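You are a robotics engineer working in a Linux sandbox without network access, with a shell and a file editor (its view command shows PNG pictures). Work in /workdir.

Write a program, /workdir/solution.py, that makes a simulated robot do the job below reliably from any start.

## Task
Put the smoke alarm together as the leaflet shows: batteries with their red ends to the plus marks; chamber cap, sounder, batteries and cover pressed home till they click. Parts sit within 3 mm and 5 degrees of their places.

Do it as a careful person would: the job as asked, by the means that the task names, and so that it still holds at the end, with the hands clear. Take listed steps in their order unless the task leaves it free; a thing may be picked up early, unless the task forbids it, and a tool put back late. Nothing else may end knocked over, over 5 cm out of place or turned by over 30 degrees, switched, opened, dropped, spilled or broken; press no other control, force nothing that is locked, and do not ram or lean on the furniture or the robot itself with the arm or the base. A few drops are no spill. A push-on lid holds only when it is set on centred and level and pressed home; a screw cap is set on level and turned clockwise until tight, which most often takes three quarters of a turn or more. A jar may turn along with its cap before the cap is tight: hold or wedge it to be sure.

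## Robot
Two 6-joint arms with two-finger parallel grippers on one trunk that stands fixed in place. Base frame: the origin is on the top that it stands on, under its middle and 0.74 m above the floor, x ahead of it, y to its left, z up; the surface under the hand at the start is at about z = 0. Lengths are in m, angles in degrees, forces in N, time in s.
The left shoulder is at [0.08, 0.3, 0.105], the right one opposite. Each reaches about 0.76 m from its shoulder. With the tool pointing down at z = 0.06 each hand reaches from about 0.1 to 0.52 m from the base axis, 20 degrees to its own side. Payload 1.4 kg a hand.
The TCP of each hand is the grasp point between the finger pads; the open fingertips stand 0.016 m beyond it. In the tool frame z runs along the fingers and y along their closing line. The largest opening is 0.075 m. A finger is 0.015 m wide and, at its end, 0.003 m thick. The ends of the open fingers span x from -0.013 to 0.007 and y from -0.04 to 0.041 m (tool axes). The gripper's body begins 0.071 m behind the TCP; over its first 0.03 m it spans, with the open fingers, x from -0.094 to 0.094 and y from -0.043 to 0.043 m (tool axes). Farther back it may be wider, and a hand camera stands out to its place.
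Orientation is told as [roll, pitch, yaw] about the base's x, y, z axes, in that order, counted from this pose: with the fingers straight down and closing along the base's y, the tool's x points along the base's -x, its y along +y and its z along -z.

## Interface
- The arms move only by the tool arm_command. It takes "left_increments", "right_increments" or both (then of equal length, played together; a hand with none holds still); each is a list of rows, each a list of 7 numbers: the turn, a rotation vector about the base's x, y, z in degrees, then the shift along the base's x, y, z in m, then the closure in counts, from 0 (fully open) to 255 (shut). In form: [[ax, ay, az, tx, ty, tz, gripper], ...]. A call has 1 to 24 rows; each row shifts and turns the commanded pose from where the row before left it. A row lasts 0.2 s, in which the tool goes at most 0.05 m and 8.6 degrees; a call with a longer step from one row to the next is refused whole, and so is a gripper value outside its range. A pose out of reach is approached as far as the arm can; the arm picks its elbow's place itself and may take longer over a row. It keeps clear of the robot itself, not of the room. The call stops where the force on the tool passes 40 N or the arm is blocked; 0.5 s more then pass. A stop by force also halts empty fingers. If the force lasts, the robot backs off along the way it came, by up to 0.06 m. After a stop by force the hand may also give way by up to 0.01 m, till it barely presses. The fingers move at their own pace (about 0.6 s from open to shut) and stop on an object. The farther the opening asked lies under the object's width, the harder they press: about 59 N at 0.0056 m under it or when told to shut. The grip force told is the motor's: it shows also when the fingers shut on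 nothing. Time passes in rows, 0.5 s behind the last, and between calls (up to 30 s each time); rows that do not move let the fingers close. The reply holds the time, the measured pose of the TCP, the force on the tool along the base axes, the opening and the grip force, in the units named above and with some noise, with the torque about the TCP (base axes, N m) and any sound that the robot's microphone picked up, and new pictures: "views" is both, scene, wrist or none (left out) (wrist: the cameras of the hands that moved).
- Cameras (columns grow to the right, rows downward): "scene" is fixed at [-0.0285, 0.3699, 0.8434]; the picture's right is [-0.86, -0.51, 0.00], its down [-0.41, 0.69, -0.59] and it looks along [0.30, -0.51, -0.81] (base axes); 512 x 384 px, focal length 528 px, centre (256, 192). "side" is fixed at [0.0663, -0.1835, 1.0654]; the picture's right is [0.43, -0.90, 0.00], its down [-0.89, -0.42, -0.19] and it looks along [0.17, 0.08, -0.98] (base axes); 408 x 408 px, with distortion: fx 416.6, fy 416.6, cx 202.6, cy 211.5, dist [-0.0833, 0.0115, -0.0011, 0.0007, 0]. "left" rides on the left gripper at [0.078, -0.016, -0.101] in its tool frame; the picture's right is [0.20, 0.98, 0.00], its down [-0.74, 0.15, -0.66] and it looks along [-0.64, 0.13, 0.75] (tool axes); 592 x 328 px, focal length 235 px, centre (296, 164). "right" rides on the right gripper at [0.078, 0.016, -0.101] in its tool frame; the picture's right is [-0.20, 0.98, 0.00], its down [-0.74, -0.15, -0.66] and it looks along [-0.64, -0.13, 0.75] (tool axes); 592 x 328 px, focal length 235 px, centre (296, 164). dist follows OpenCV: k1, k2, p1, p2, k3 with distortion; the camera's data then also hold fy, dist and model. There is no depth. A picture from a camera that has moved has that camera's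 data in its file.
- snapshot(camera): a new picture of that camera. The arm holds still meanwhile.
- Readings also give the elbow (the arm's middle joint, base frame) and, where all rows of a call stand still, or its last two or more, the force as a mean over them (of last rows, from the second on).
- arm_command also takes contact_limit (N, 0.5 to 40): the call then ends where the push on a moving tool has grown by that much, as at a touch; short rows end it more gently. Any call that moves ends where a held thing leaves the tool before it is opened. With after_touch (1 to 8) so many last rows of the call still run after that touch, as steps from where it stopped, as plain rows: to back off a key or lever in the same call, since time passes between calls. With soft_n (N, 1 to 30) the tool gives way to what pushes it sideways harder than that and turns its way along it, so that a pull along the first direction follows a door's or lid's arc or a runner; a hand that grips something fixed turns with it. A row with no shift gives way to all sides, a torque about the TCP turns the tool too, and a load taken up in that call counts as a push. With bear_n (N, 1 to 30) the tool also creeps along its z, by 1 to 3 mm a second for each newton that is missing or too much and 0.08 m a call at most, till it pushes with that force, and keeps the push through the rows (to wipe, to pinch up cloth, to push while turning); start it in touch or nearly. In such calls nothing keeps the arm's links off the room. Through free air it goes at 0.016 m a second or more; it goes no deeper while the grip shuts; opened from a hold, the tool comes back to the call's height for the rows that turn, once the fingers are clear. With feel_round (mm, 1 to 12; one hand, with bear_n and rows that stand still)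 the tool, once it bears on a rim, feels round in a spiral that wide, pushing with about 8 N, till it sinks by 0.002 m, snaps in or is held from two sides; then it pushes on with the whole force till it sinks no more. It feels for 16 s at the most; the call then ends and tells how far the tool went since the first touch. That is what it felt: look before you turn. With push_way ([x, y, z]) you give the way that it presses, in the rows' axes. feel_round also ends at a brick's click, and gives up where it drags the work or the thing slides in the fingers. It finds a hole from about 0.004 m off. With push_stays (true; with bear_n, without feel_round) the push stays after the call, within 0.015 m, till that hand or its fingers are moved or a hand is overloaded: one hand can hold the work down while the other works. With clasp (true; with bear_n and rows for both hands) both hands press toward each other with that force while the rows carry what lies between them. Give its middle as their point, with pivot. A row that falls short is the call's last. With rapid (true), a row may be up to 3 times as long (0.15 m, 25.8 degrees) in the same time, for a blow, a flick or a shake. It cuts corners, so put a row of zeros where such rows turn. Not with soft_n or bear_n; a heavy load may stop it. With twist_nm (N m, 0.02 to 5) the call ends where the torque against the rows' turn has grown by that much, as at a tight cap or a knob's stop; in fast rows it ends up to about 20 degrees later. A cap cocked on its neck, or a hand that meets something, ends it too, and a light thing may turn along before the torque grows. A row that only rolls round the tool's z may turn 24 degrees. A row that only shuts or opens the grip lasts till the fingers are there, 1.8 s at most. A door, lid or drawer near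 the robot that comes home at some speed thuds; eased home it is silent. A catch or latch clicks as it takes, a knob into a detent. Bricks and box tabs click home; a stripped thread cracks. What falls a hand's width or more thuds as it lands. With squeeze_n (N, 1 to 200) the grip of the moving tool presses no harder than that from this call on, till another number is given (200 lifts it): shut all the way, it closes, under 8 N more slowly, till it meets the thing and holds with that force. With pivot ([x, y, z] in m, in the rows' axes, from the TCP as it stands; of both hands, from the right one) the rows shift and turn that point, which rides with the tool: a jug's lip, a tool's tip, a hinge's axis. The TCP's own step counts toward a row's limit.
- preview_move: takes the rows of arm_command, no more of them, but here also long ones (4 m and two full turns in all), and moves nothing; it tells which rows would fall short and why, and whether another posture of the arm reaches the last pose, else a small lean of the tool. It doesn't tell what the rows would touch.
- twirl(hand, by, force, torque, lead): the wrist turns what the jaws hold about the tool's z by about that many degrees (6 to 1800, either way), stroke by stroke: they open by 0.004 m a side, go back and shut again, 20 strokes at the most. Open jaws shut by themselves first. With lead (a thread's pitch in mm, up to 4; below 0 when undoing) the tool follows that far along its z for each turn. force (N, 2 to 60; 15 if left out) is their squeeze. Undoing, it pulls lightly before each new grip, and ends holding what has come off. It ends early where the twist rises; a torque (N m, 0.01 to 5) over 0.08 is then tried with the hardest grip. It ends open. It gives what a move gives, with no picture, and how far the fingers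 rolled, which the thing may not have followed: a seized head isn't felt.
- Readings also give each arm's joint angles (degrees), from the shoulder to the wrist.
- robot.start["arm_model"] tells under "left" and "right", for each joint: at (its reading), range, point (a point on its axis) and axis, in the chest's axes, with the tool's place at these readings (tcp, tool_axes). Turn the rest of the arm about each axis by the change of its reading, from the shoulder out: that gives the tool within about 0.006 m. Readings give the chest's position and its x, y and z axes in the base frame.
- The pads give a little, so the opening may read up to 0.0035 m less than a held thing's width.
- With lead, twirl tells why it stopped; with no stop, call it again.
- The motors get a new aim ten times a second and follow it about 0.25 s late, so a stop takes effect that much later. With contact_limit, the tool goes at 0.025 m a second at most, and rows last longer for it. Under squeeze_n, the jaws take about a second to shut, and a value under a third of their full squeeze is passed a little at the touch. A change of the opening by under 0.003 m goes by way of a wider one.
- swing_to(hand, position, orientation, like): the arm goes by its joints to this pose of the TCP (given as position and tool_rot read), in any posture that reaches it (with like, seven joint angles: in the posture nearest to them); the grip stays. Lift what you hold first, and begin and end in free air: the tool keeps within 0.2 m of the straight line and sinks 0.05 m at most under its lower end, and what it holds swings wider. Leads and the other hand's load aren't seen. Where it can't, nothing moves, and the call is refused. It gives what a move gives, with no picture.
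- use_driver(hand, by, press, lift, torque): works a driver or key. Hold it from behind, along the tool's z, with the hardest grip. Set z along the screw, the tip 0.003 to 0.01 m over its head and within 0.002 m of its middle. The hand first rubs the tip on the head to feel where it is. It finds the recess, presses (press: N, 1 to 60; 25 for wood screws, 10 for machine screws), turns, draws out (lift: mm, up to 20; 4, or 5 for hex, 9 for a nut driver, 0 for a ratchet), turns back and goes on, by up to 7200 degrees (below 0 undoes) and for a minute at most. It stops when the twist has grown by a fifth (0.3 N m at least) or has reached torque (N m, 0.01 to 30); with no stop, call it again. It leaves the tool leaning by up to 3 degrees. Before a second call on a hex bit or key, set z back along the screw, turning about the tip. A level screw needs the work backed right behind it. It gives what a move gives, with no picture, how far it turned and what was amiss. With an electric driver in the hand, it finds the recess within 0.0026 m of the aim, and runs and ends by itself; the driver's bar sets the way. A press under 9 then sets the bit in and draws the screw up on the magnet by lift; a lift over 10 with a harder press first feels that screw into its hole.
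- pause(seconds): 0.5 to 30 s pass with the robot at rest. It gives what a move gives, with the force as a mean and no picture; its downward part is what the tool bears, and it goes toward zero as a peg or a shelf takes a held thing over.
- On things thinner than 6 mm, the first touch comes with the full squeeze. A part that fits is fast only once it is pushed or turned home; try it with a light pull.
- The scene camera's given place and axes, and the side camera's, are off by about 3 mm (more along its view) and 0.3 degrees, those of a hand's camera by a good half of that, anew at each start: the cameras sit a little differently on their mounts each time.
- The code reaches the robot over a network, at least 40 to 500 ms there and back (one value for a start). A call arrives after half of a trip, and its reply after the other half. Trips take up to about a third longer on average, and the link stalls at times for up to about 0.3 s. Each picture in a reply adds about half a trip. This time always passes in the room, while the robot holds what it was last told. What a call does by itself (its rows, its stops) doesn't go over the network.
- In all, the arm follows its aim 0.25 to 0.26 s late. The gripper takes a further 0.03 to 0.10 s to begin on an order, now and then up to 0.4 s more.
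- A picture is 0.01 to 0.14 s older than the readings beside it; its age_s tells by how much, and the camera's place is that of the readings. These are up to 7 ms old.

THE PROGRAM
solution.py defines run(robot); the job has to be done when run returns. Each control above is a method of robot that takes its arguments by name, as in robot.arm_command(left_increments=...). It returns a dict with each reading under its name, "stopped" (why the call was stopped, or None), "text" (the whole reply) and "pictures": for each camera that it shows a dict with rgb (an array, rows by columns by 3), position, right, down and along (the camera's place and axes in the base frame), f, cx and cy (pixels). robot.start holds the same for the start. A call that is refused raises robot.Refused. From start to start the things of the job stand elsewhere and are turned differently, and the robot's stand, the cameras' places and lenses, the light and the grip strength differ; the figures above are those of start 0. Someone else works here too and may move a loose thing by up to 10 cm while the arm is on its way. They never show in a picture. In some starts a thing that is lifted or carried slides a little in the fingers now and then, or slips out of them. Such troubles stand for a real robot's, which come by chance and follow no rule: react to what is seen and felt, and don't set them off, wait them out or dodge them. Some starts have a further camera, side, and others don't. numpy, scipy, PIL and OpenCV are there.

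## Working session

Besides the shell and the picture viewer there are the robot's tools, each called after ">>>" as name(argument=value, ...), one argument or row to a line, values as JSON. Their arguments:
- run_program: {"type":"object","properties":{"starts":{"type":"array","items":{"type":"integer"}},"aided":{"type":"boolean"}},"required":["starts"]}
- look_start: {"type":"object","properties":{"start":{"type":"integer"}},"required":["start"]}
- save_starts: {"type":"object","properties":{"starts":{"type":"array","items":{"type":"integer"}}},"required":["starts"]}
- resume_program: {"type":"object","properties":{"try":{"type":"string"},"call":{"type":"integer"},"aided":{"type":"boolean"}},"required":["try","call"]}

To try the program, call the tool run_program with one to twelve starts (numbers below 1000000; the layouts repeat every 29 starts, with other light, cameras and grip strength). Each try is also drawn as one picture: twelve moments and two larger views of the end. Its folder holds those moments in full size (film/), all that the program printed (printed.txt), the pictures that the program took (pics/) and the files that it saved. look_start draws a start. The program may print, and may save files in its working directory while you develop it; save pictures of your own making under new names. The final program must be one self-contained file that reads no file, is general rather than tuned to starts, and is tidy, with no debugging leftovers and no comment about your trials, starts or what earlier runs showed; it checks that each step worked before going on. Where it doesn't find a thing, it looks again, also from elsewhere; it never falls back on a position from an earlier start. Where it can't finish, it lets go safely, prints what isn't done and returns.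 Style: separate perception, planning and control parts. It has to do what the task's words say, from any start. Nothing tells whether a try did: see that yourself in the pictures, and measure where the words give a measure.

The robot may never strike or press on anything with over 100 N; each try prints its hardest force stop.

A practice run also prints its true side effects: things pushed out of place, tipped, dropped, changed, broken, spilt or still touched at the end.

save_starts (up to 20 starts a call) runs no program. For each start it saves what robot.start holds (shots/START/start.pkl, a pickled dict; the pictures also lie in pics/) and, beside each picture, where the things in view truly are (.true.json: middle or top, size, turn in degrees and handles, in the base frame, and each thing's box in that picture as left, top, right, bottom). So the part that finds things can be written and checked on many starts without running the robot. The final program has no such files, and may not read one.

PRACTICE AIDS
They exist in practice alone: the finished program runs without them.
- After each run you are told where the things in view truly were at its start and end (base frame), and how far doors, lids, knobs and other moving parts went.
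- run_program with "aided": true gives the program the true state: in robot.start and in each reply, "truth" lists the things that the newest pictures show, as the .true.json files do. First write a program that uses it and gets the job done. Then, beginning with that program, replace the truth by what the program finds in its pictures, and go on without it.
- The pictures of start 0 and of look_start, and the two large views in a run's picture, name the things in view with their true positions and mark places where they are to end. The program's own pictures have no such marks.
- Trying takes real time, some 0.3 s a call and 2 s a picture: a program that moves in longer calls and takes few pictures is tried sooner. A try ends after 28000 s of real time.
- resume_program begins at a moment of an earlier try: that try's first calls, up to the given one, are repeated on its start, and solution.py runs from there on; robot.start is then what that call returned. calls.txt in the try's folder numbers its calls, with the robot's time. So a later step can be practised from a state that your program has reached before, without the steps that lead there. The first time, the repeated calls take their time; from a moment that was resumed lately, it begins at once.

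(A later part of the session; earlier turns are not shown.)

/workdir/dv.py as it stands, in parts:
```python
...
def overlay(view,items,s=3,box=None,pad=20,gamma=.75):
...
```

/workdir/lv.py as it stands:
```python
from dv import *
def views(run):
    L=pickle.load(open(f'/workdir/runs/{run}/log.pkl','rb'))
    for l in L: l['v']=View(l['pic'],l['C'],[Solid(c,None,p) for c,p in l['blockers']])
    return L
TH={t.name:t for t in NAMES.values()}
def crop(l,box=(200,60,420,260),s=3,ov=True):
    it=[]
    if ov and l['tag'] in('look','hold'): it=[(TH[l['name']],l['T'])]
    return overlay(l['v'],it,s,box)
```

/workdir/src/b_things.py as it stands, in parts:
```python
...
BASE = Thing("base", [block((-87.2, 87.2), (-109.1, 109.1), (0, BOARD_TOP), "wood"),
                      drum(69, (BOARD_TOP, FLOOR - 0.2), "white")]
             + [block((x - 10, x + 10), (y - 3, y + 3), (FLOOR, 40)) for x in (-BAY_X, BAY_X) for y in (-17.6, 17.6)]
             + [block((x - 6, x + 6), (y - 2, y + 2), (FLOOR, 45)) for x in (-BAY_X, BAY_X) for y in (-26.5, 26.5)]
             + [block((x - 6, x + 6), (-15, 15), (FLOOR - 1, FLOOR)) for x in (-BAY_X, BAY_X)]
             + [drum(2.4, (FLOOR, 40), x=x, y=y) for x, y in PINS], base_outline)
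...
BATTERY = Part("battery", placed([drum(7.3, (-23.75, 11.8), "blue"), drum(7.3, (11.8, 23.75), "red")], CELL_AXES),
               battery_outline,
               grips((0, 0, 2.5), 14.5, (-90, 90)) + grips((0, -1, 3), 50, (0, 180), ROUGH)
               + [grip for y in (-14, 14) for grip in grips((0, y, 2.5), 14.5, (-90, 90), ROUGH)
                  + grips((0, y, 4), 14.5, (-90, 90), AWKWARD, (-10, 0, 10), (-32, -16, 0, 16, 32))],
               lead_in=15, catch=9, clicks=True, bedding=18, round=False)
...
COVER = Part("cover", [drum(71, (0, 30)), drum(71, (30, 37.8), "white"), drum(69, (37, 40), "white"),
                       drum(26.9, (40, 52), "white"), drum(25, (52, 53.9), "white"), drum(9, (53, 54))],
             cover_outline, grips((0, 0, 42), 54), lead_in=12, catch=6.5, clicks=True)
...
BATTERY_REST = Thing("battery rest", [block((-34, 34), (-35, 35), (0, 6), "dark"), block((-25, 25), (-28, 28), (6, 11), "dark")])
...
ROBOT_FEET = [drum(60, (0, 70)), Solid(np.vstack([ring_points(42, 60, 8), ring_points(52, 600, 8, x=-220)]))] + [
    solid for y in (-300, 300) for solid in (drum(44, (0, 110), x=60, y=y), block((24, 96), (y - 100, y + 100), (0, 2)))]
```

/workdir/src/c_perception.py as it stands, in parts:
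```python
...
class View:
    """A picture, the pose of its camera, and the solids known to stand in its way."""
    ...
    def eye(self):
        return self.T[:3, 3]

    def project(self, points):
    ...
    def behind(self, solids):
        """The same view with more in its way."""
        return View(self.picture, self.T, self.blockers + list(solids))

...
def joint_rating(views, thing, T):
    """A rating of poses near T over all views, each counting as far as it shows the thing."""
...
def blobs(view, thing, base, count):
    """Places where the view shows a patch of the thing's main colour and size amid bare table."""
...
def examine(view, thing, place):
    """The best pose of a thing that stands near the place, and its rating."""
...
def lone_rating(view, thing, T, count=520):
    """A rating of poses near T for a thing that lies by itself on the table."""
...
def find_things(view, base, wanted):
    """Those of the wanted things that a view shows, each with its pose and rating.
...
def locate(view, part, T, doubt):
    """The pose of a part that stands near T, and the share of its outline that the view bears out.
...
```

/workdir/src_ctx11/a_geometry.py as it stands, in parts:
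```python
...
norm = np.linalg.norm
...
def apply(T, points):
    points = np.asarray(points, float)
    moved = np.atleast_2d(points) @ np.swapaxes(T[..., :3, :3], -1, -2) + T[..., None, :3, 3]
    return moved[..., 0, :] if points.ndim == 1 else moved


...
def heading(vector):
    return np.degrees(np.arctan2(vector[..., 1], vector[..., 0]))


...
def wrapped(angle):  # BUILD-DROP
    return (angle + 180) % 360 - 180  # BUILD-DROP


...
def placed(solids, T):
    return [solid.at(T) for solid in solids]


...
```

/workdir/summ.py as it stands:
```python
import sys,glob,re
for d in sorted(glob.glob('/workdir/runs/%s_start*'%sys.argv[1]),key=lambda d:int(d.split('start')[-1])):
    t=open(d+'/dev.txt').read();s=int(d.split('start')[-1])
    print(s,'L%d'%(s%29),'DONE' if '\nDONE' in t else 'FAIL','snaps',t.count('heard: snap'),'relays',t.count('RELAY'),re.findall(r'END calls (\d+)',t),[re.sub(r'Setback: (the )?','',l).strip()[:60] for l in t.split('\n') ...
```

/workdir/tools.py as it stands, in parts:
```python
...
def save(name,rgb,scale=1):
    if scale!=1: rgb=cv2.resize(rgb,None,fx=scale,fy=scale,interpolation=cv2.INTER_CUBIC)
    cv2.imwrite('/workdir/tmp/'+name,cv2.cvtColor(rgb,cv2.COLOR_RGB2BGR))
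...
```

```bash
cd /workdir && cp tmp/built_v4.py solution.py; python3 summ.py 045; for s in 383 412 122 180 441; do echo "=== $s"; awk '/===== battery/{b=1} /===== cover/{b=0} b' runs/045_start$s/dev.txt | grep -vE "lower|press|bearings|checkpoint|TRUE" | cut -c1-200 | head -42; done
```

```text
122 L6 DONE snaps 5 relays 4 ['412'] ['52 insect screen is not where it was', '198 battery is not where it was', '202 battery is not where it was'] []
180 L6 DONE snaps 5 relays 4 ['427'] ['125 sounder lies otherwise than thought', '196 battery is not where it was', '211 battery is not where it was', '226 battery is not where it was'] []
380 L3 DONE snaps 5 relays 1 ['348'] [] []
383 L6 DONE snaps 5 relays 2 ['365'] ['184 battery is not where it was'] []
397 L20 DONE snaps 5 relays 1 ['326'] ['284 cover lies otherwise than thought'] []
409 L3 DONE snaps 5 relays 1 ['353'] [] []
412 L6 DONE snaps 5 relays 6 ['423'] ['189 battery is not where it was', '193 battery is not where it was', '197 battery is not where it was', '253 battery is not where it was', '266 battery lies otherwise than thought'] []
441 L6 DONE snaps 5 relays 2 ['360'] [] []
=== 383
===== battery
180 t=333 cpu=71 PLAN left battery final from [  53. -204.   -0.] to [44.  1. 30.] merit 12.1 open 38 tips [0.  0.  2.5] cost 0.0
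184 stock hover battery:3/1(t0.7,d4) battery:4/1(t0.6,d11) cover:1(t0.5,d11) rest:7(t0.8,d4) leaflet:3
184 look battery [-3.51 -0.51  5.55  0.    0.03  0.99] 0.00 
184 Setback: the battery is not where it was 
185 t=345 cpu=95 PLAN left battery RELAY from [  45. -201.   -0.] to [-105. -175.   -0.] merit 17.4 open 41 tips [ 0. 14.  4.] cost 5.6
189 stock hover battery:3/1(t0.3,d9) battery:4/1(t0.6,d11) cover:5(t0.6,d6) rest:7(t0.8,d4) leaflet:1
189 look battery [-2.65 -0.4   6.21  0.   -0.02  1.15] 0.94 
191 look battery [-0.99  0.69 -1.45 -0.   -0.03 -0.21] 0.94 
193 look battery [ 0.42  0.25 -0.18 -0.   -0.14  0.06] 0.90 
202  hold [ 2.17  0.28 -0.04  0.    0.41 -0.6 ] 0.89 at [22.45  0.43 20.33] open 13.1 true [  42.7 -195.4   33. ] yaw 165.0 tilt 4 span [25. 41.]
205  hold [ 0.18 -0.01 -0.19 -0.    0.31 -0.07] 0.90 at [22.63  0.42 20.14] open 13.1 true [ -99.4 -175.8   22. ] yaw -134.0 tilt 4 span [14. 30.]
214 t=411 cpu=100 PLAN left battery final from [-105. -175.   -0.] to [44.  1. 30.] merit 17.6 open 38 tips [0.  0.  2.5] cost 0.0
219 stock hover battery:3/0(t0.9,d4) battery:5/1(t0.7,d6) cover:17(t0.6,d6) rest:22(t0.8,d4) leaflet:1
219 look battery [ 0.26  0.57  0.9   0.08 -0.08 -0.73] 0.96 
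221 look battery [ 0.71  1.52  0.29  0.09 -0.09  0.07] 0.97 
223 look battery [ 0.22  0.57 -0.37  0.04 -0.04  0.13] 0.96 
226  hold [ 0.29  0.49 -0.37  0.   -0.25 -0.25] 1.00 at [ 3.15  0.49 18.77] open 13.0 true [-100.4 -175.8   24. ] yaw -135.0 tilt 7 span [16. 32.]
229  hold [ 0.11 -0.   -0.2  -0.    0.08  0.29] 0.85 at [ 3.26  0.49 18.58] open 13.0 true [43.2 -0.4 65. ] yaw -91.0 tilt 7 span [56. 73.]
231  hold [ 0.09 -0.06 -0.23 -0.    0.12  0.2 ] 0.85 at [ 3.35  0.43 18.35] open 13.0 true [44.2 -0.4 55. ] yaw -90.0 tilt 8 span [47. 64.]
241  hold [ 0.   -0.11  0.05 -0.    0.5  -0.02] 0.89 at [ 3.35  0.33 18.41] open 13.0 true [44.2 -0.4 43. ] yaw -89.0 tilt 8 span [34. 51.]
   ! 243 arm_command None ['heard: snap']
247  hold [ 0.14  0.08 -0.11  0.    0.29  0.02] 0.74 at [ 3.49  0.41 18.3 ] open 13.0 true [44.2 -0.4 37. ] yaw -89.0 tilt 8 span [29. 45.]
247    seated [ 0.13 -0.74  2.04  0.61 -0.09  0.21] F [-2.7  0.7  0. ]
250 look battery [ 0.58 -3.28 -1.37  0.84  0.02  0.4 ] 0.83 true [44.2 -0.4 37. ] yaw -89.0 tilt 8 span [29. 45.]
===== battery
250 t=474 cpu=109 PLAN left battery final from [-179. -300.   -0.] to [-44.   1.  30.] merit 15.1 open 38 tips [0.  0.  2.5] cost 3.0
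254 stock hover battery:5/0(t0.8,d4) cover:17(t0.8,d6) rest:22(t0.8,d4) leaflet:?
254 look battery [ 0.1   1.25  1.83  0.04 -0.   -0.91] 0.97 
257 look battery [ 1.8   1.64  0.13 -0.02  0.    0.22] 0.97 
259 look battery [ 0.2   0.33 -0.78  0.04 -0.   -0.22] 0.85 
263  hold [-0.18  0.51 -0.18  0.01 -0.01  0.37] 0.97 at [ 3.    0.51 17.02] open 13.1 true [-172.1 -298.    21. ] yaw -92.0 tilt 3 span [13. 29.]
266  hold [ 0.05 -0.11 -0.16 -0.    0.17  0.06] 0.82 at [ 3.06  0.41 16.86] open 13.1 true [-44.8  -2.6  64. ] yaw -90.0 tilt 3 span [56. 71.]
268  hold [ 0.11 -0.08 -0.18 -0.    0.11 -0.09] 0.79 at [ 3.16  0.32 16.68] open 13.1 true [-44.8   1.4  53. ] yaw -89.0 tilt 2 span [45. 60.]
278  hold [-0.24  0.19  0.14 -0.    0.43 -0.37] 0.70 at [ 2.93  0.51 16.81] open 13.1 true [-43.8  -0.6  41. ] yaw -90.0 tilt 3 span [33. 49.]
   ! 280 arm_command None ['heard: snap']
284  hold [ 0.18  0.03 -0.07  0.   -0.03  0.03] 0.67 at [ 3.11  0.54 16.74] open 13.1 true [-43.8  -0.6  37. ] yaw -90.0 tilt 2 span [29. 45.]
284    seated [ 0.42 -1.17  1.72  0.24  0.37 -0.01] F [-0.8  1.   1.6]
287 look battery [ 0.26 -0.96  1.93 -0.1   0.01 -0.07] 0.76 true [-43.8  -0.6  37. ] yaw -90.0 tilt 2 span [30. 45.]
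=== 412
===== battery
185 t=345 cpu=84 PLAN left battery RELAY from [  50. -204.    0.] to [-105. -175.    0.] merit 22.0 open 38 tips [ 0.  14.   2.5] cost 2.0
189 stock hover battery:3/1(t0.8,d17) battery:3/0(t0.6,d4) cover:1058(t0.4,d24) rest:6(t0.8,d4) leaflet:4
189 look battery [10.11 -0.54 10.07 -0.    0.04 -0.  ] 0.39 
189 Setback: the battery is not where it was 
190 t=361 cpu=92 PLAN left battery RELAY from [  48. -199.    0.] to [-105. -175.    0.] merit 18.5 open 38 tips [ 0.  14.   2.5] cost 2.0
193 stock hover battery:3/1(t0.8,d17) battery:4/-1(t0.5,d4) cover:1058(t0.4,d24) rest:8(t0.8,d4) leaflet:2
193 look battery [-5.14 -0.66 10.6  -0.03  0.36 -2.26] 0.00 
193 Setback: the battery is not where it was 
194 t=373 cpu=100 PLAN left battery RELAY from [  49. -196.    0.] to [-105. -175.    0.] merit 18.2 open 38 tips [ 0.  14.   2.5] cost 2.0
197 stock hover battery:3/1(t0.8,d17) battery:4/-1(t0.2,d9) cover:1058(t0.4,d24) rest:12(t0.8,d4) leaflet:2
197 look battery [-4.63 -1.   10.65 -0.    0.21 -2.15] 0.00 
197 Setback: the battery is not where it was 
198 t=383 cpu=102 PLAN left battery final from [-172. -296.    0.] to [44.  1. 30.] merit 14.9 open 38 tips [0.  0.  2.5] cost 3.0
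201 stock hover battery:3/1(t0.5,d22) battery:None cover:15(t0.7,d9) rest:12(t0.8,d4) leaflet:?
201 look battery [-5.97 -2.24  8.71  0.01 -0.    1.21] 0.93 
203 look battery [ 0.01  0.88 -0.79  0.04 -0.    0.31] 0.96 
205 look battery [ 1.85  0.64 -0.38 -0.05  0.01  0.14] 0.77 
210  hold [-0.36  0.27 -0.31  0.   -0.27  0.23] 1.00 at [ 3.26  0.27 17.44] open 13.2 true [-171.5 -298.    24. ] yaw -91.0 tilt 2 span [16. 31.]
214  hold [ 0.09 -0.03 -0.19 -0.   -0.16 -0.27] 0.65 at [ 3.34  0.23 17.25] open 13.2 true [40.8 -2.4 60. ] yaw -90.0 tilt 1 span [52. 67.]
216  hold [ 0.16  0.07 -0.21 -0.   -0.3  -0.59] 0.69 at [ 3.42  0.34 17.23] open 13.2 true [41.8 -1.4 55. ] yaw -90.0 tilt 2 span [47. 62.]
227  hold [-0.58 -0.09  0.24 -0.19  2.08  1.26] 0.88 at [ 2.84  0.25 17.47] open 13.2 true [43.8 -0.4 42. ] yaw -91.0 tilt 2 span [34. 50.]
   ! 229 arm_command None ['heard: snap']
233  hold [ 0.16  0.01 -0.09  0.   -0.28  0.19] 0.68 at [ 3.    0.26 17.38] open 13.2 true [43.8 -0.4 37. ] yaw -90.0 tilt 2 span [29. 45.]
233    seated [ 0.63  0.31  0.88  0.3  -0.38 -0.63] F [0.3 0.7 2.2]
236 look battery [ 0.49  1.47  1.85 -0.17  0.02  0.17] 0.76 true [43.8 -0.4 37. ] yaw -90.0 tilt 2 span [30. 45.]
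===== battery
244 stock seek battery:None cover:15(t0.7,d9) rest:12(t0.8,d4) leaflet:5
249 stock seek battery:6/1(t0.6,d4) cover:7(t0.7,d7) rest:12(t0.8,d4) leaflet:5
249 t=478 cpu=149 PLAN left battery RELAY from [  43. -203.    0.] to [-105. -175.    0.] merit 17.3 open 46 tips [ 0. 14.  4.] cost 7.2
253 stock hover battery:6/1(t0.3,d9) cover:4(t0.7,d6) rest:12(t0.8,d4) leaflet:2
253 look battery [ 1.82  7.48  9.18 -0.    0.07  1.21] 0.00 
253 Setback: the battery is not where it was 
262 stock seek battery:34/0(t0.4,d10) cover:4(t0.5,d6) rest:12(t0.8,d4) leaflet:?
262 t=518 cpu=158 PLAN left battery final from [  77. -209.    0.] to [-44.   1.  30.] merit 15.5 open 38 tips [0.  0.  2.5] cost 0.0
266 stock hover battery:5/-1(t0.5,d4) cover:4(t0.5,d6) rest:12(t0.8,d4) leaflet:3
266 Setback: the battery lies otherwise than thought 
267 t=530 cpu=178 PLAN left battery RELAY from [  49. -196.    0.] to [-105. -175.    0.] merit 17.2 open 46 tips [ 0. 14.  4.] cost 7.2
271 stock hover battery:4/0(t0.5,d4) cover:8(t0.6,d6) rest:12(t0.8,d4) leaflet:2
271 look battery [-4.44  2.51  9.73 -0.    0.07 -1.35] 0.94 
273 look battery [-0.97  0.05 -1.45 -0.    0.21 -0.13] 0.91 
275 look battery [ 0.12  0.04  0.4  -0.    0.01 -0.02] 0.94 
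=== 122
===== battery
194 t=319 cpu=71 PLAN left battery RELAY from [  55. -204.    0.] to [-105. -175.    0.] merit 21.9 open 38 tips [ 0.  14.   2.5] cost 2.0
198 stock hover battery:0/0(t0.8,d11) battery:3/0(t0.6,d4) cover:2(t0.8,d10) rest:9(t0.7,d4) leaflet:5
198 look battery [-5.21 -0.83  8.42  0.    0.05 -0.54] 0.00 
198 Setback: the battery is not where it was 
199 t=335 cpu=79 PLAN left battery RELAY from [  48. -200.    0.] to [-105. -175.    0.] merit 16.9 open 38 tips [ 0.  14.   2.5] cost 2.0
202 stock hover battery:0/0(t0.8,d11) battery:3/0(t0.1,d9) cover:2(t0.8,d10) rest:9(t0.7,d4) leaflet:6
202 look battery [-5.63 -0.78  7.59 -0.   -0.07 -0.8 ] 0.00 
202 Setback: the battery is not where it was 
203 t=347 cpu=83 PLAN left battery final from [-173. -298.    0.] to [44.  1. 30.] merit 15.0 open 38 tips [0.  0.  2.5] cost 3.0
206 stock hover battery:7/0(t0.8,d4) battery:None cover:10(t0.8,d9) rest:9(t0.7,d4) leaflet:?
206 look battery [-0.07  3.67  6.   -0.08  0.   -0.44] 0.96 
208 look battery [-0.53  1.18 -0.32 -0.1   0.   -0.04] 0.94 
210 look battery [ 1.22  0.9   0.09 -0.14  0.01  0.19] 0.92 
217  hold [-0.02  0.59 -0.06  0.   -0.24 -0.32] 0.91 at [ 3.81  0.59 18.56] open 13.1 true [-172.7 -297.7   22. ] yaw -91.0 tilt 2 span [15. 30.]
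221  hold [-0.04  0.07 -0.09 -0.    0.35 -0.19] 0.94 at [ 3.78  0.66 18.47] open 13.1 true [41.3 -1.  58. ] yaw -90.0 tilt 3 span [51. 66.]
223  hold [ 0.05  0.02 -0.08  0.    0.22 -0.  ] 0.91 at [ 3.82  0.68 18.39] open 13.1 true [42.3  0.  54. ] yaw -91.0 tilt 3 span [46. 62.]
230  hold [-0.4   0.06  0.29  0.    0.54 -0.08] 0.76 at [ 3.42  0.74 18.69] open 13.1 true [44.3  0.  42. ] yaw -91.0 tilt 3 span [34. 50.]
   ! 232 arm_command None ['heard: snap']
236  hold [ 0.1  -0.17  0.06  0.01 -0.09  0.88] 0.65 at [ 3.52  0.57 18.74] open 13.1 true [44.3  0.  37. ] yaw -91.0 tilt 2 span [29. 45.]
236    seated [ 0.63 -0.28  1.11  0.07 -0.3  -0.16] F [ 1.5 -0.5  2.8]
239 look battery [ 0.32  0.6   1.59 -0.13  0.01 -0.87] 0.75 true [44.3  0.  37. ] yaw -91.0 tilt 2 span [30. 45.]
===== battery
245 stock seek battery:None cover:1(t0.8,d9) rest:9(t0.8,d4) leaflet:6
249 stock seek battery:None cover:1(t0.8,d9) rest:5(t0.9,d4) leaflet:6
253 stock seek battery:None cover:10(t0.8,d6) rest:5(t0.9,d4) leaflet:6
257 stock seek battery:None cover:10(t0.8,d6) rest:5(t0.9,d4) leaflet:9
275 calibrated right [-0.03  0.37  0.44  0.76 -1.25  0.98  4.25 -2.11  1.59 -0.29 -0.44] [319.72 210.11] -0.20406824133504886
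279 stock seek battery:3/-4(t0.6,d11) cover:10(t0.8,d6) rest:5(t0.9,d4) leaflet:9
281 t=504 cpu=132 PLAN left battery RELAY from [  45. -194.    0.] to [-105. -175.    0.] merit 22.0 open 38 tips [ 0.  14.   2.5] cost 2.0
285 stock hover battery:3/-4(t0.3,d16) cover:10(t0.8,d6) rest:5(t0.9,d4) leaflet:4
285 look battery [-1.82 -5.58  7.27  0.    0.06 -4.92] 0.96 
287 look battery [-0.14  0.45 -0.86 -0.   -0.1  -0.1 ] 0.93 
289 look battery [-0.36 -0.    0.55  0.   -0.25 -0.03] 0.93 
296  hold [-0.09  0.41 -0.    0.   -0.04  0.01] 0.90 at [16.55  0.47 18.09] open 13.2 true [  45. -196.   29.] yaw -180.0 tilt 1 span [21. 36.]
299  hold [-0.14  0.07  0.15  0.   -0.17 -0.03] 0.89 at [16.42  0.54 18.25] open 13.2 true [-101.1 -174.5   19. ] yaw -135.0 tilt 1 span [12. 26.]
307 t=542 cpu=137 PLAN left battery final from [-105. -175.    0.] to [-44.   1.  30.] merit 17.7 open 38 tips [0.  0.  2.5] cost 0.0
312 stock hover battery:3/0(t0.9,d4) cover:10(t0.8,d6) rest:5(t0.9,d4) leaflet:4
312 look battery [ 0.68  1.41  3.36  0.04 -0.04 -1.  ] 0.96 
314 look battery [ 0.93  1.36  0.15 -0.04  0.04  0.25] 0.92 
316 look battery [-0.3   0.38 -0.17 -0.04  0.04  0.15] 0.96 
320  hold [ 0.15  0.52 -0.13  0.    0.23 -0.24] 1.00 at [ 2.52  0.51 18.08] open 13.1 true [-101.1 -174.5   23. ] yaw -133.0 tilt 10 span [15. 32.]
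=== 180
===== battery
192 t=395 cpu=72 PLAN left battery final from [  63. -214.   -0.] to [44.  1. 30.] merit 14.5 open 38 tips [0.  0.  2.5] cost 0.0
196 stock hover battery:24/-6(t0.3,d15) battery:None cover:2(t0.6,d19) rest:4(t0.7,d4) leaflet:3
196 look battery [-6.27 12.75  8.25 -0.    0.05 -7.59] 0.35 
196 Setback: the battery is not where it was 
203 stock seek battery:None battery:None cover:2(t0.6,d19) rest:4(t0.8,d4) leaflet:8
207 stock seek battery:15/-1(t0.6,d6) battery:None cover:17(t0.6,d12) rest:8(t0.8,d4) leaflet:8
207 t=427 cpu=86 PLAN left battery RELAY from [  52. -210.   -0.] to [-105. -175.   -0.] merit 22.0 open 38 tips [ 0.  14.   2.5] cost 2.0
211 stock hover battery:15/-1(t0.3,d11) battery:None cover:17(t0.6,d12) rest:12(t0.8,d4) leaflet:6
211 look battery [-0.05 10.81  7.53 -0.    0.   -2.57] 0.00 
211 Setback: the battery is not where it was 
218 stock seek battery:None battery:None cover:17(t0.6,d12) rest:12(t0.8,d4) leaflet:?
222 stock seek battery:15/-1(t0.6,d6) battery:None cover:14(t0.6,d12) rest:7(t0.8,d4) leaflet:6
222 t=463 cpu=101 PLAN left battery RELAY from [  51. -211.   -0.] to [-105. -175.   -0.] merit 22.0 open 38 tips [ 0.  14.   2.5] cost 2.0
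226 stock hover battery:15/-1(t0.3,d11) battery:None cover:14(t0.6,d12) rest:7(t0.8,d4) leaflet:8
226 look battery [ 5.91 10.12  7.25 -0.    0.04 -2.74] 0.36 
226 Setback: the battery is not where it was 
233 stock seek battery:None battery:None cover:14(t0.6,d12) rest:7(t0.8,d4) leaflet:?
237 stock seek battery:5/2(t0.7,d6) battery:7/0(t0.6,d5) cover:14(t0.6,d12) rest:4(t0.8,d4) leaflet:8
237 t=500 cpu=113 PLAN left battery final from [-175. -303.   -0.] to [44.  1. 30.] merit 14.9 open 38 tips [0.  0.  2.5] cost 3.0
241 stock hover battery:8/0(t0.7,d4) battery:7/0(t0.6,d5) cover:12(t0.8,d9) rest:4(t0.8,d4) leaflet:?
241 look battery [-0.26  2.17  3.63  0.08 -0.   -1.43] 0.97 
243 look battery [-0.28  1.37  0.34  0.02 -0.   -0.03] 0.94 
245 look battery [ 0.62  0.54 -0.51  0.03  0.   -0.06] 0.89 
249  hold [-0.15  0.44 -0.22  0.   -0.19  0.02] 0.94 at [ 2.52  0.46 17.53] open 13.2 true [-172.8 -296.1   22. ] yaw -91.0 tilt 4 span [14. 30.]
253  hold [ 0.09 -0.11 -0.18  0.    0.13  0.33] 0.94 at [ 2.61  0.35 17.36] open 13.2 true [42.1  3.4 59. ] yaw -89.0 tilt 5 span [52. 67.]
255  hold [ 0.13  0.03 -0.1  -0.    0.1  -0.33] 0.94 at [ 2.74  0.37 17.25] open 13.2 true [44.1  2.4 55. ] yaw -89.0 tilt 4 span [47. 63.]
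266  hold [-0.09  0.12  0.1  -0.    0.05 -0.3 ] 0.70 at [ 2.66  0.49 17.35] open 13.2 true [44.1  0.4 41. ] yaw -89.0 tilt 4 span [33. 50.]
   ! 268 arm_command None ['heard: snap']
272  hold [ 0.   -0.16 -0.15  0.    0.05  0.69] 0.68 at [ 2.66  0.33 17.2 ] open 13.2 true [44.1  0.4 37. ] yaw -90.0 tilt 4 span [29. 45.]
272    seated [-0.14 -0.56  1.53 -0.31 -0.26 -0.71] F [ 1.6 -1.4  2.9]
275 look battery [-0.07 -0.4   1.7   0.12 -0.    0.08] 0.77 true [44.1  0.4 37. ] yaw -90.0 tilt 4 span [29. 45.]
===== battery
275 t=575 cpu=126 PLAN left battery RELAY from [  48. -204.   -0.] to [-105. -175.   -0.] merit 22.0 open 38 tips [ 0.  14.   2.5] cost 2.0
279 stock hover battery:7/0(t0.3,d10) cover:12(t0.8,d9) rest:4(t0.8,d4) leaflet:7
279 look battery [-6.05  4.59  7.45 -0.    0.12 -1.67] 0.95 
281 look battery [ 0.07 -0.1   0.12 -0.   -0.06 -0.18] 0.94 
283 look battery [-0.37  0.16 -1.08 -0.   -0.06  0.05] 0.97 
291  hold [-0.57  0.36  0.    0.    0.47 -0.16] 0.91 at [18.    0.33 19.19] open 13.1 true [  43.5 -196.6   28. ] yaw -180.0 tilt 3 span [20. 36.]
294  hold [-0.16  0.06  0.2   0.   -0.1   0.04] 0.89 at [17.83  0.39 19.4 ] open 13.1 true [-100.7 -171.6   21. ] yaw -135.0 tilt 3 span [13. 28.]
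303 t=630 cpu=130 PLAN left battery final from [-105. -175.   -0.] to [-44.   1.  30.] merit 17.7 open 38 tips [0.  0.  2.5] cost 0.0
308 stock hover battery:4/0(t0.9,d4) cover:15(t0.8,d8) rest:5(t0.8,d4) leaflet:7
=== 441
===== battery
179 t=356 cpu=73 PLAN left battery RELAY from [  51. -204.    0.] to [-105. -175.    0.] merit 22.0 open 38 tips [ 0.  14.   2.5] cost 2.0
184 stock hover battery:9/-1(t-0.0,d11) battery:None cover:10(t0.5,d18) rest:4(t0.8,d6) leaflet:6
184 look battery [-8.7   3.21  8.3  -0.    0.19 -2.01] 0.97 
186 look battery [-0.6   0.54 -0.05 -0.   -0.1  -0.04] 0.95 
188 look battery [-0.23  0.29 -0.51 -0.    0.08  0.07] 0.92 
192  hold [-0.57  0.47  0.08  0.    0.37  0.13] 0.90 at [16.06  0.47 17.29] open 13.0 true [  44.6 -197.3   28. ] yaw -180.0 tilt 0 span [21. 36.]
195  hold [-0.09 -0.03  0.12 -0.   -0.15 -0.07] 0.85 at [15.97  0.43 17.41] open 13.0 true [-100.4 -174.7   19. ] yaw -134.0 tilt 1 span [12. 27.]
203 t=402 cpu=78 PLAN left battery final from [-105. -175.    0.] to [44.  1. 30.] merit 17.6 open 38 tips [0.  0.  2.5] cost 0.0
208 stock hover battery:3/0(t0.9,d4) battery:7/3(t0.8,d6) cover:14(t0.5,d8) rest:4(t0.8,d6) leaflet:6
208 look battery [ 0.89  1.53  3.25  0.09 -0.09  1.06] 0.92 
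210 look battery [ 0.94  1.36  0.12  0.11 -0.11  0.01] 0.93 
212 look battery [ 0.1   0.8   0.05  0.04 -0.04  0.24] 0.92 
216  hold [-0.94  0.37 -0.08  0.    0.2   0.19] 0.97 at [ 2.9   0.38 17.68] open 13.2 true [-100.4 -175.7   24. ] yaw -135.0 tilt 5 span [16. 32.]
219  hold [-0.13  0.03  0.13  0.    0.4   0.11] 0.85 at [ 2.77  0.4  17.81] open 13.2 true [43.1 -1.3 64. ] yaw -91.0 tilt 6 span [55. 72.]
221  hold [ 0.12  0.05  0.04  0.    0.52 -0.09] 0.80 at [ 2.89  0.45 17.86] open 13.2 true [43.1 -1.3 55. ] yaw -91.0 tilt 6 span [46. 63.]
230  hold [-0.14 -0.05  0.04 -0.    0.3   0.05] 0.83 at [ 2.75  0.4  17.9 ] open 13.2 true [44.1 -0.3 42. ] yaw -90.0 tilt 7 span [33. 51.]
   ! 232 arm_command None ['heard: snap']
236  hold [-0.25  0.02 -0.08  0.    0.33  0.28] 0.74 at [ 2.5   0.42 17.81] open 13.2 true [44.1 -0.3 37. ] yaw -90.0 tilt 7 span [29. 45.]
236    seated [ 0.31 -0.16  1.18  0.42 -0.11 -0.01] F [-0.1  0.3  1.6]
239 look battery [ 0.53 -1.97 -0.82  0.62  0.01  0.16] 0.86 true [44.1 -0.3 37. ] yaw -90.0 tilt 7 span [29. 45.]
===== battery
239 t=469 cpu=87 PLAN left battery final from [-180. -302.    0.] to [-44.   1.  30.] merit 15.1 open 38 tips [0.  0.  2.5] cost 3.0
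243 stock hover battery:5/0(t0.8,d4) cover:8(t0.8,d8) rest:4(t0.8,d6) leaflet:?
243 look battery [-0.46  2.77  4.87  0.09 -0.   -0.36] 0.92 
245 look battery [ 2.23  1.98 -0.41  0.15 -0.    0.44] 0.94 
247 look battery [ 0.28  0.49 -0.22 -0.06  0.   -0.11] 0.92 
256  hold [-0.96  0.45 -0.45  0.   -0.37 -0.02] 1.00 at [ 3.73  0.45 18.76] open 13.2 true [-172.1 -296.9   23. ] yaw -91.0 tilt 5 span [15. 31.]
259  hold [ 0.07 -0.26 -0.12  0.    0.23  0.77] 0.77 at [ 3.8   0.19 18.64] open 13.2 true [-44.9  -1.6  63. ] yaw -90.0 tilt 5 span [55. 71.]
261  hold [ 0.22  0.13 -0.26 -0.    0.11 -0.15] 0.92 at [ 4.01  0.31 18.38] open 13.2 true [-44.9  -0.6  53. ] yaw -90.0 tilt 4 span [45. 61.]
271  hold [-0.28  0.09  0.04 -0.    0.15 -0.59] 0.76 at [ 3.74  0.41 18.42] open 13.2 true [-43.9  -0.6  42. ] yaw -90.0 tilt 5 span [34. 50.]
   ! 273 arm_command None ['heard: snap']
277  hold [ 0.09 -0.01 -0.1   0.   -0.05  0.25] 0.66 at [ 3.83  0.39 18.32] open 13.2 true [-43.9  -0.6  37. ] yaw -90.0 tilt 4 span [29. 45.]
277    seated [ 0.34  0.01  1.8   0.11  0.37 -0.2 ] F [ 0.3 -0.6  1.2]
280 look battery [ 0.42 -0.35  1.39 -0.06  0.01  0.2 ] 0.77 true [-43.9  -0.6  37. ] yaw -90.0 tilt 5 span [29. 45.]
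```

```bash
cd /workdir && cat > s3.py <<'EOF'
from lv import *
from PIL import Image
ims=[]
for run in sorted(glob.glob('runs/045_*'))+['runs/043_start151','runs/043_start325','runs/043_start339']:
    for l in views(run[5:]):
        if l.get('name')!='battery' or l['tag']!='look' or l.get('seated'): continue
        t=min([t for t in l['truth'] if t['name']=='blue battery'],key=lambda t:norm(1000*np.array(t['centre'])-l['T'][:3,3]))
        if t['centre'][2]<0.009 or l['v'].eye[2]<150: continue
        v=l['v'];isrest=[abs(s.corners[:,2].max()-6)<.6 or abs(s.corners[:,2].max()-11)<.6 and abs(s.corners[:,2].min()-6)<.6 for s in v.blockers]
        isrest=[r and np.ptp(s.corners[:,0])>45 and np.ptp(s.corners[:,1])>45 and len(s.corners)==8 for r,s in zip(isrest,v.blockers)]
        w=View(v.picture,v.T,[s for s,r in zip(v.blockers,isrest) if not r])
        T=l['T'];T2,s2=locate(w,BATTERY,l['guess'],10)
        err=lambda T:(apply(T,(0,0,7.3))-1000*np.array(t['centre'])).round()
        ex=examine(w,BATTERY,T2[:2,3])
        print(run[5:],l['n'],sum(isrest),'old share %.2f rating %.2f'%(l['share'],joint_rating([v],BATTERY,T)(T)),err(T),'| unmasked share %.2f rating %.2f'%(s2,joint_rating([w],BATTERY,T2)(T2)),err(T2),'lone@fit %.2f examine %.2f'%(lone_rating(w,BATTERY,T2)(T2),ex[1]),round(wrapped(heading(ex[0][:3,0])-t['yaw']-90)))
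        im=overlay(w,[(BATTERY,T2)],2).astype(float);im[...,1]+=40*cv2.resize(1-v.open,None,fx=2,fy=2);u=v.project(apply(T2,(0,0,7)))*2
        x,y=int(u[0]),max(int(u[1]),130);ims.append(im.clip(0,255).astype(np.uint8)[y-130:y+130,x-110:x+110])
while len(ims)%7: ims.append(0*ims[0])
Image.fromarray(np.vstack([np.hstack(ims[k:k+7]) for k in range(0,len(ims),7)])).save('tmp/a.png')
EOF
python3 s3.py
```

```text
045_start122 198 0 old share 0.00 rating 0.89 [-3. -3.  3.] | unmasked share 0.93 rating 0.89 [-3. -3.  3.] lone@fit 0.61 examine 0.58 0
045_start122 202 0 old share 0.00 rating 0.89 [-3. -3.  2.] | unmasked share 0.93 rating 0.89 [-3. -3.  2.] lone@fit 0.61 examine 0.59 -1
045_start122 285 0 old share 0.96 rating 0.89 [-2. -2.  2.] | unmasked share 0.93 rating 0.89 [-2. -2.  2.] lone@fit 0.61 examine 0.56 -2
045_start180 196 0 old share 0.35 rating 0.30 [11. -5.  3.] | unmasked share 0.92 rating 0.86 [-4. -5.  3.] lone@fit 0.53 examine 0.52 -3
045_start180 211 0 old share 0.00 rating 0.56 [ 6. -3.  2.] | unmasked share 0.90 rating 0.86 [-2. -3.  3.] lone@fit 0.55 examine 0.51 -1
045_start180 226 0 old share 0.36 rating 0.30 [12. -5.  2.] | unmasked share 0.93 rating 0.86 [-3. -5.  2.] lone@fit 0.55 examine 0.49 0
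045_start180 279 0 old share 0.95 rating 0.85 [-4. -3.  2.] | unmasked share 0.94 rating 0.85 [-4. -3.  2.] lone@fit 0.54 examine 0.53 -1
045_start380 276 0 old share 0.94 rating 0.90 [1. 1. 6.] | unmasked share 0.93 rating 0.90 [1. 1. 7.] lone@fit 0.67 examine 0.54 1
045_start383 184 0 old share 0.00 rating 0.88 [-3. -4. -0.] | unmasked share 0.93 rating 0.87 [-3. -4. -0.] lone@fit 0.58 examine 0.59 -2
045_start383 189 0 old share 0.94 rating 0.86 [-2. -4.  1.] | unmasked share 0.94 rating 0.86 [-2. -4.  0.] lone@fit 0.58 examine 0.57 0
045_start397 190 0 old share 0.84 rating 0.90 [ 1. -4. -1.] | unmasked share 0.96 rating 0.91 [ 1. -2.  3.] lone@fit 0.60 examine 0.57 -3
045_start409 274 0 old share 0.94 rating 0.88 [ 0. -0.  7.] | unmasked share 0.94 rating 0.88 [ 0. -0.  7.] lone@fit 0.65 examine 0.57 0
045_start412 189 0 old share 0.39 rating 0.29 [14. -2.  4.] | unmasked share 0.95 rating 0.84 [-2. -2.  4.] lone@fit 0.54 examine 0.51 0
045_start412 193 0 old share 0.00 rating 0.86 [-0.  0.  5.] | unmasked share 0.93 rating 0.86 [-0.  0.  5.] lone@fit 0.58 examine 0.52 2
045_start412 197 0 old share 0.00 rating 0.86 [0. 0. 5.] | unmasked share 0.91 rating 0.86 [0. 0. 5.] lone@fit 0.56 examine 0.52 0
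045_start412 253 0 old share 0.00 rating 0.85 [1. 1. 3.] | unmasked share 0.94 rating 0.85 [1. 1. 3.] lone@fit 0.53 examine 0.51 1
045_start412 271 0 old share 0.94 rating 0.87 [-1. -0.  4.] | unmasked share 0.93 rating 0.87 [-1. -0.  4.] lone@fit 0.56 examine 0.49 3
045_start441 184 0 old share 0.97 rating 0.86 [-3. -3.  3.] | unmasked share 0.95 rating 0.86 [-3. -3.  3.] lone@fit 0.56 examine 0.50 1
043_start151 188 0 old share 0.95 rating 0.84 [-2. -3.  4.] | unmasked share 0.93 rating 0.85 [-2. -3.  4.] lone@fit 0.54 examine 0.51 0
043_start325 186 0 old share 0.94 rating 0.89 [-1. -2.  4.] | unmasked share 0.92 rating 0.90 [-1. -2.  4.] lone@fit 0.57 examine 0.53 0
043_start339 170 0 old share 0.96 rating 0.92 [ 1. -4.  4.] | unmasked share 0.94 rating 0.92 [ 1. -3.  4.] lone@fit 0.57 examine 0.53 -1
```

View /workdir/tmp/a.png

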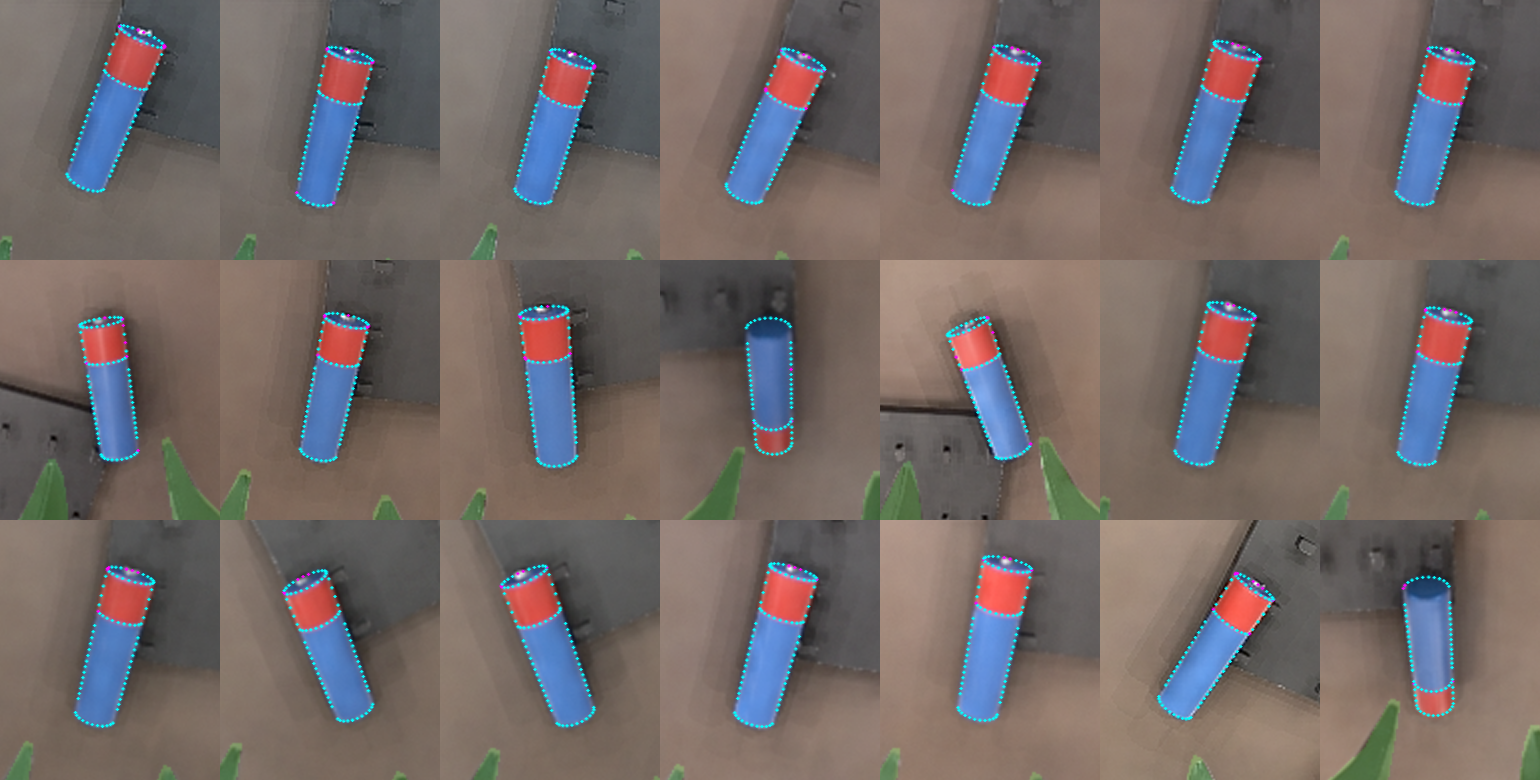

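```bash
cd /workdir && cat > s4.py <<'EOF'
from lv import *
for run in sorted(glob.glob('runs/045_*'))+['runs/043_start151','runs/043_start325','runs/043_start339']:
    for l in views(run[5:]):
        if l.get('name')!='battery' or l['tag']!='look' or l.get('seated'): continue
        t=min([t for t in l['truth'] if t['name']=='blue battery'],key=lambda t:norm(1000*np.array(t['centre'])-l['T'][:3,3]))
        if t['centre'][2]<0.009 or l['v'].eye[2]<150: continue
        r=[t for t in l['truth'] if t['name']=='battery rest'][0];v=l['v']
        Tr,_=examine(v,BATTERY_REST,1000*np.array(r['centre'][:2]))
        m=v.behind(placed(BATTERY_REST.solids,Tr));T,s=locate(m,BATTERY,l['guess'],10)
        w=v.behind(ROBOT_FEET+placed(BASE.solids,l['base']));c=1000*np.array(t['centre'][:2])
        P=[p for p in blobs(w,BATTERY,l['base'],4) if norm(p-c)<30]
        ex=[examine(w,BATTERY,p) for p in P]
        F=find_things(w,l['base'],[BATTERY,BATTERY,BATTERY_REST,COVER])
        print(run[5:],l['n'],'online %.2f with rest mask %.2f'%(l['share'],s),'blob',[(p-c).round() for p in P],'examine',[(round(r,2),(T[:2,3]-c).round(),round(wrapped(heading(T[:3,0])-t['yaw']-90))) for T,r in ex],[(th.name,round(r,2)) for th,T,r in F])
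EOF
python3 s4.py | sed 's/array//g'
```

```text
045_start122 198 online 0.00 with rest mask 0.00 blob [([19., -3.])] examine [(0.37, ([ 3., -3.]), 0)] [('battery', 0.37), ('battery rest', 0.52)]
045_start122 202 online 0.00 with rest mask 0.92 blob [([19., -3.])] examine [(0.36, ([ 2., -3.]), 0)] []
045_start122 285 online 0.96 with rest mask 0.94 blob [([19., -3.])] examine [(0.36, ([ 3., -2.]), 1)] [('battery rest', 0.54)]
045_start180 196 online 0.35 with rest mask 0.36 blob [([18., -4.])] examine [(0.34, ([ 2., -3.]), -1)] [('battery rest', 0.56)]
045_start180 211 online 0.00 with rest mask 0.37 blob [([18., -4.])] examine [(0.28, ([ 5., -2.]), 1)] [('battery rest', 0.49)]
045_start180 226 online 0.36 with rest mask 0.00 blob [([18., -4.])] examine [(0.3, ([ 2., -4.]), 1)] []
045_start180 279 online 0.95 with rest mask 0.00 blob [([18., -4.])] examine [(0.32, ([ 1., -2.]), 0)] []
045_start380 276 online 0.94 with rest mask 0.93 blob [([ 17., -18.])] examine [(0.26, ([ 5., -5.]), 1)] [('battery rest', 0.67)]
045_start383 184 online 0.00 with rest mask 0.00 blob [([15., -7.])] examine [(0.57, ([ 0., -3.]), -2)] [('battery', 0.57), ('battery rest', 0.65)]
045_start383 189 online 0.94 with rest mask 0.00 blob [([19., -7.])] examine [(0.34, ([ 2., -4.]), 1)] [('cover', 0.58)]
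045_start397 190 online 0.84 with rest mask 0.85 blob [([ -1., -10.])] examine [(0.56, ([ 0., -5.]), -3)] [('battery', 0.56), ('battery', 0.46), ('battery rest', 0.53)]
045_start409 274 online 0.94 with rest mask 0.94 blob [([ 5., -2.])] examine [(0.55, ([ 2., -4.]), 0)] [('battery', 0.55), ('battery rest', 0.78)]
045_start412 189 online 0.39 with rest mask 0.39 blob [([20., -3.])] examine [(0.47, ([ 3., -1.]), -1)] [('battery', 0.47), ('battery rest', 0.57)]
045_start412 193 online 0.00 with rest mask 0.95 blob [([20.,  1.])] examine [(0.51, ([5., 1.]), 2)] [('battery', 0.51), ('battery rest', 0.62)]
045_start412 197 online 0.00 with rest mask 0.95 blob [([24.,  1.])] examine [(0.33, ([7., 1.]), 1)] [('battery rest', 0.5)]
045_start412 253 online 0.00 with rest mask 0.97 blob [([24.,  1.])] examine [(0.31, ([ 8., -0.]), 2)] [('cover', 0.72)]
045_start412 271 online 0.94 with rest mask 0.94 blob [([20., -3.])] examine [(0.52, ([ 4., -3.]), 1)] [('cover', 0.59), ('battery', 0.52)]
045_start441 184 online 0.97 with rest mask 0.00 blob [([19., -3.])] examine [(0.31, ([ 3., -3.]), 0)] []
043_start151 188 online 0.95 with rest mask 0.00 blob [([19., -3.])] examine [(0.32, ([ 4., -3.]), 0)] []
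043_start325 186 online 0.94 with rest mask 0.94 blob [([20., -3.])] examine [(0.52, ([3., 0.]), 1)] [('battery', 0.52), ('battery rest', 0.75)]
043_start339 170 online 0.96 with rest mask 0.86 blob [([ -1., -10.])] examine [(0.54, ([-1., -7.]), -2)] [('battery', 0.54), ('battery', 0.4)]
```

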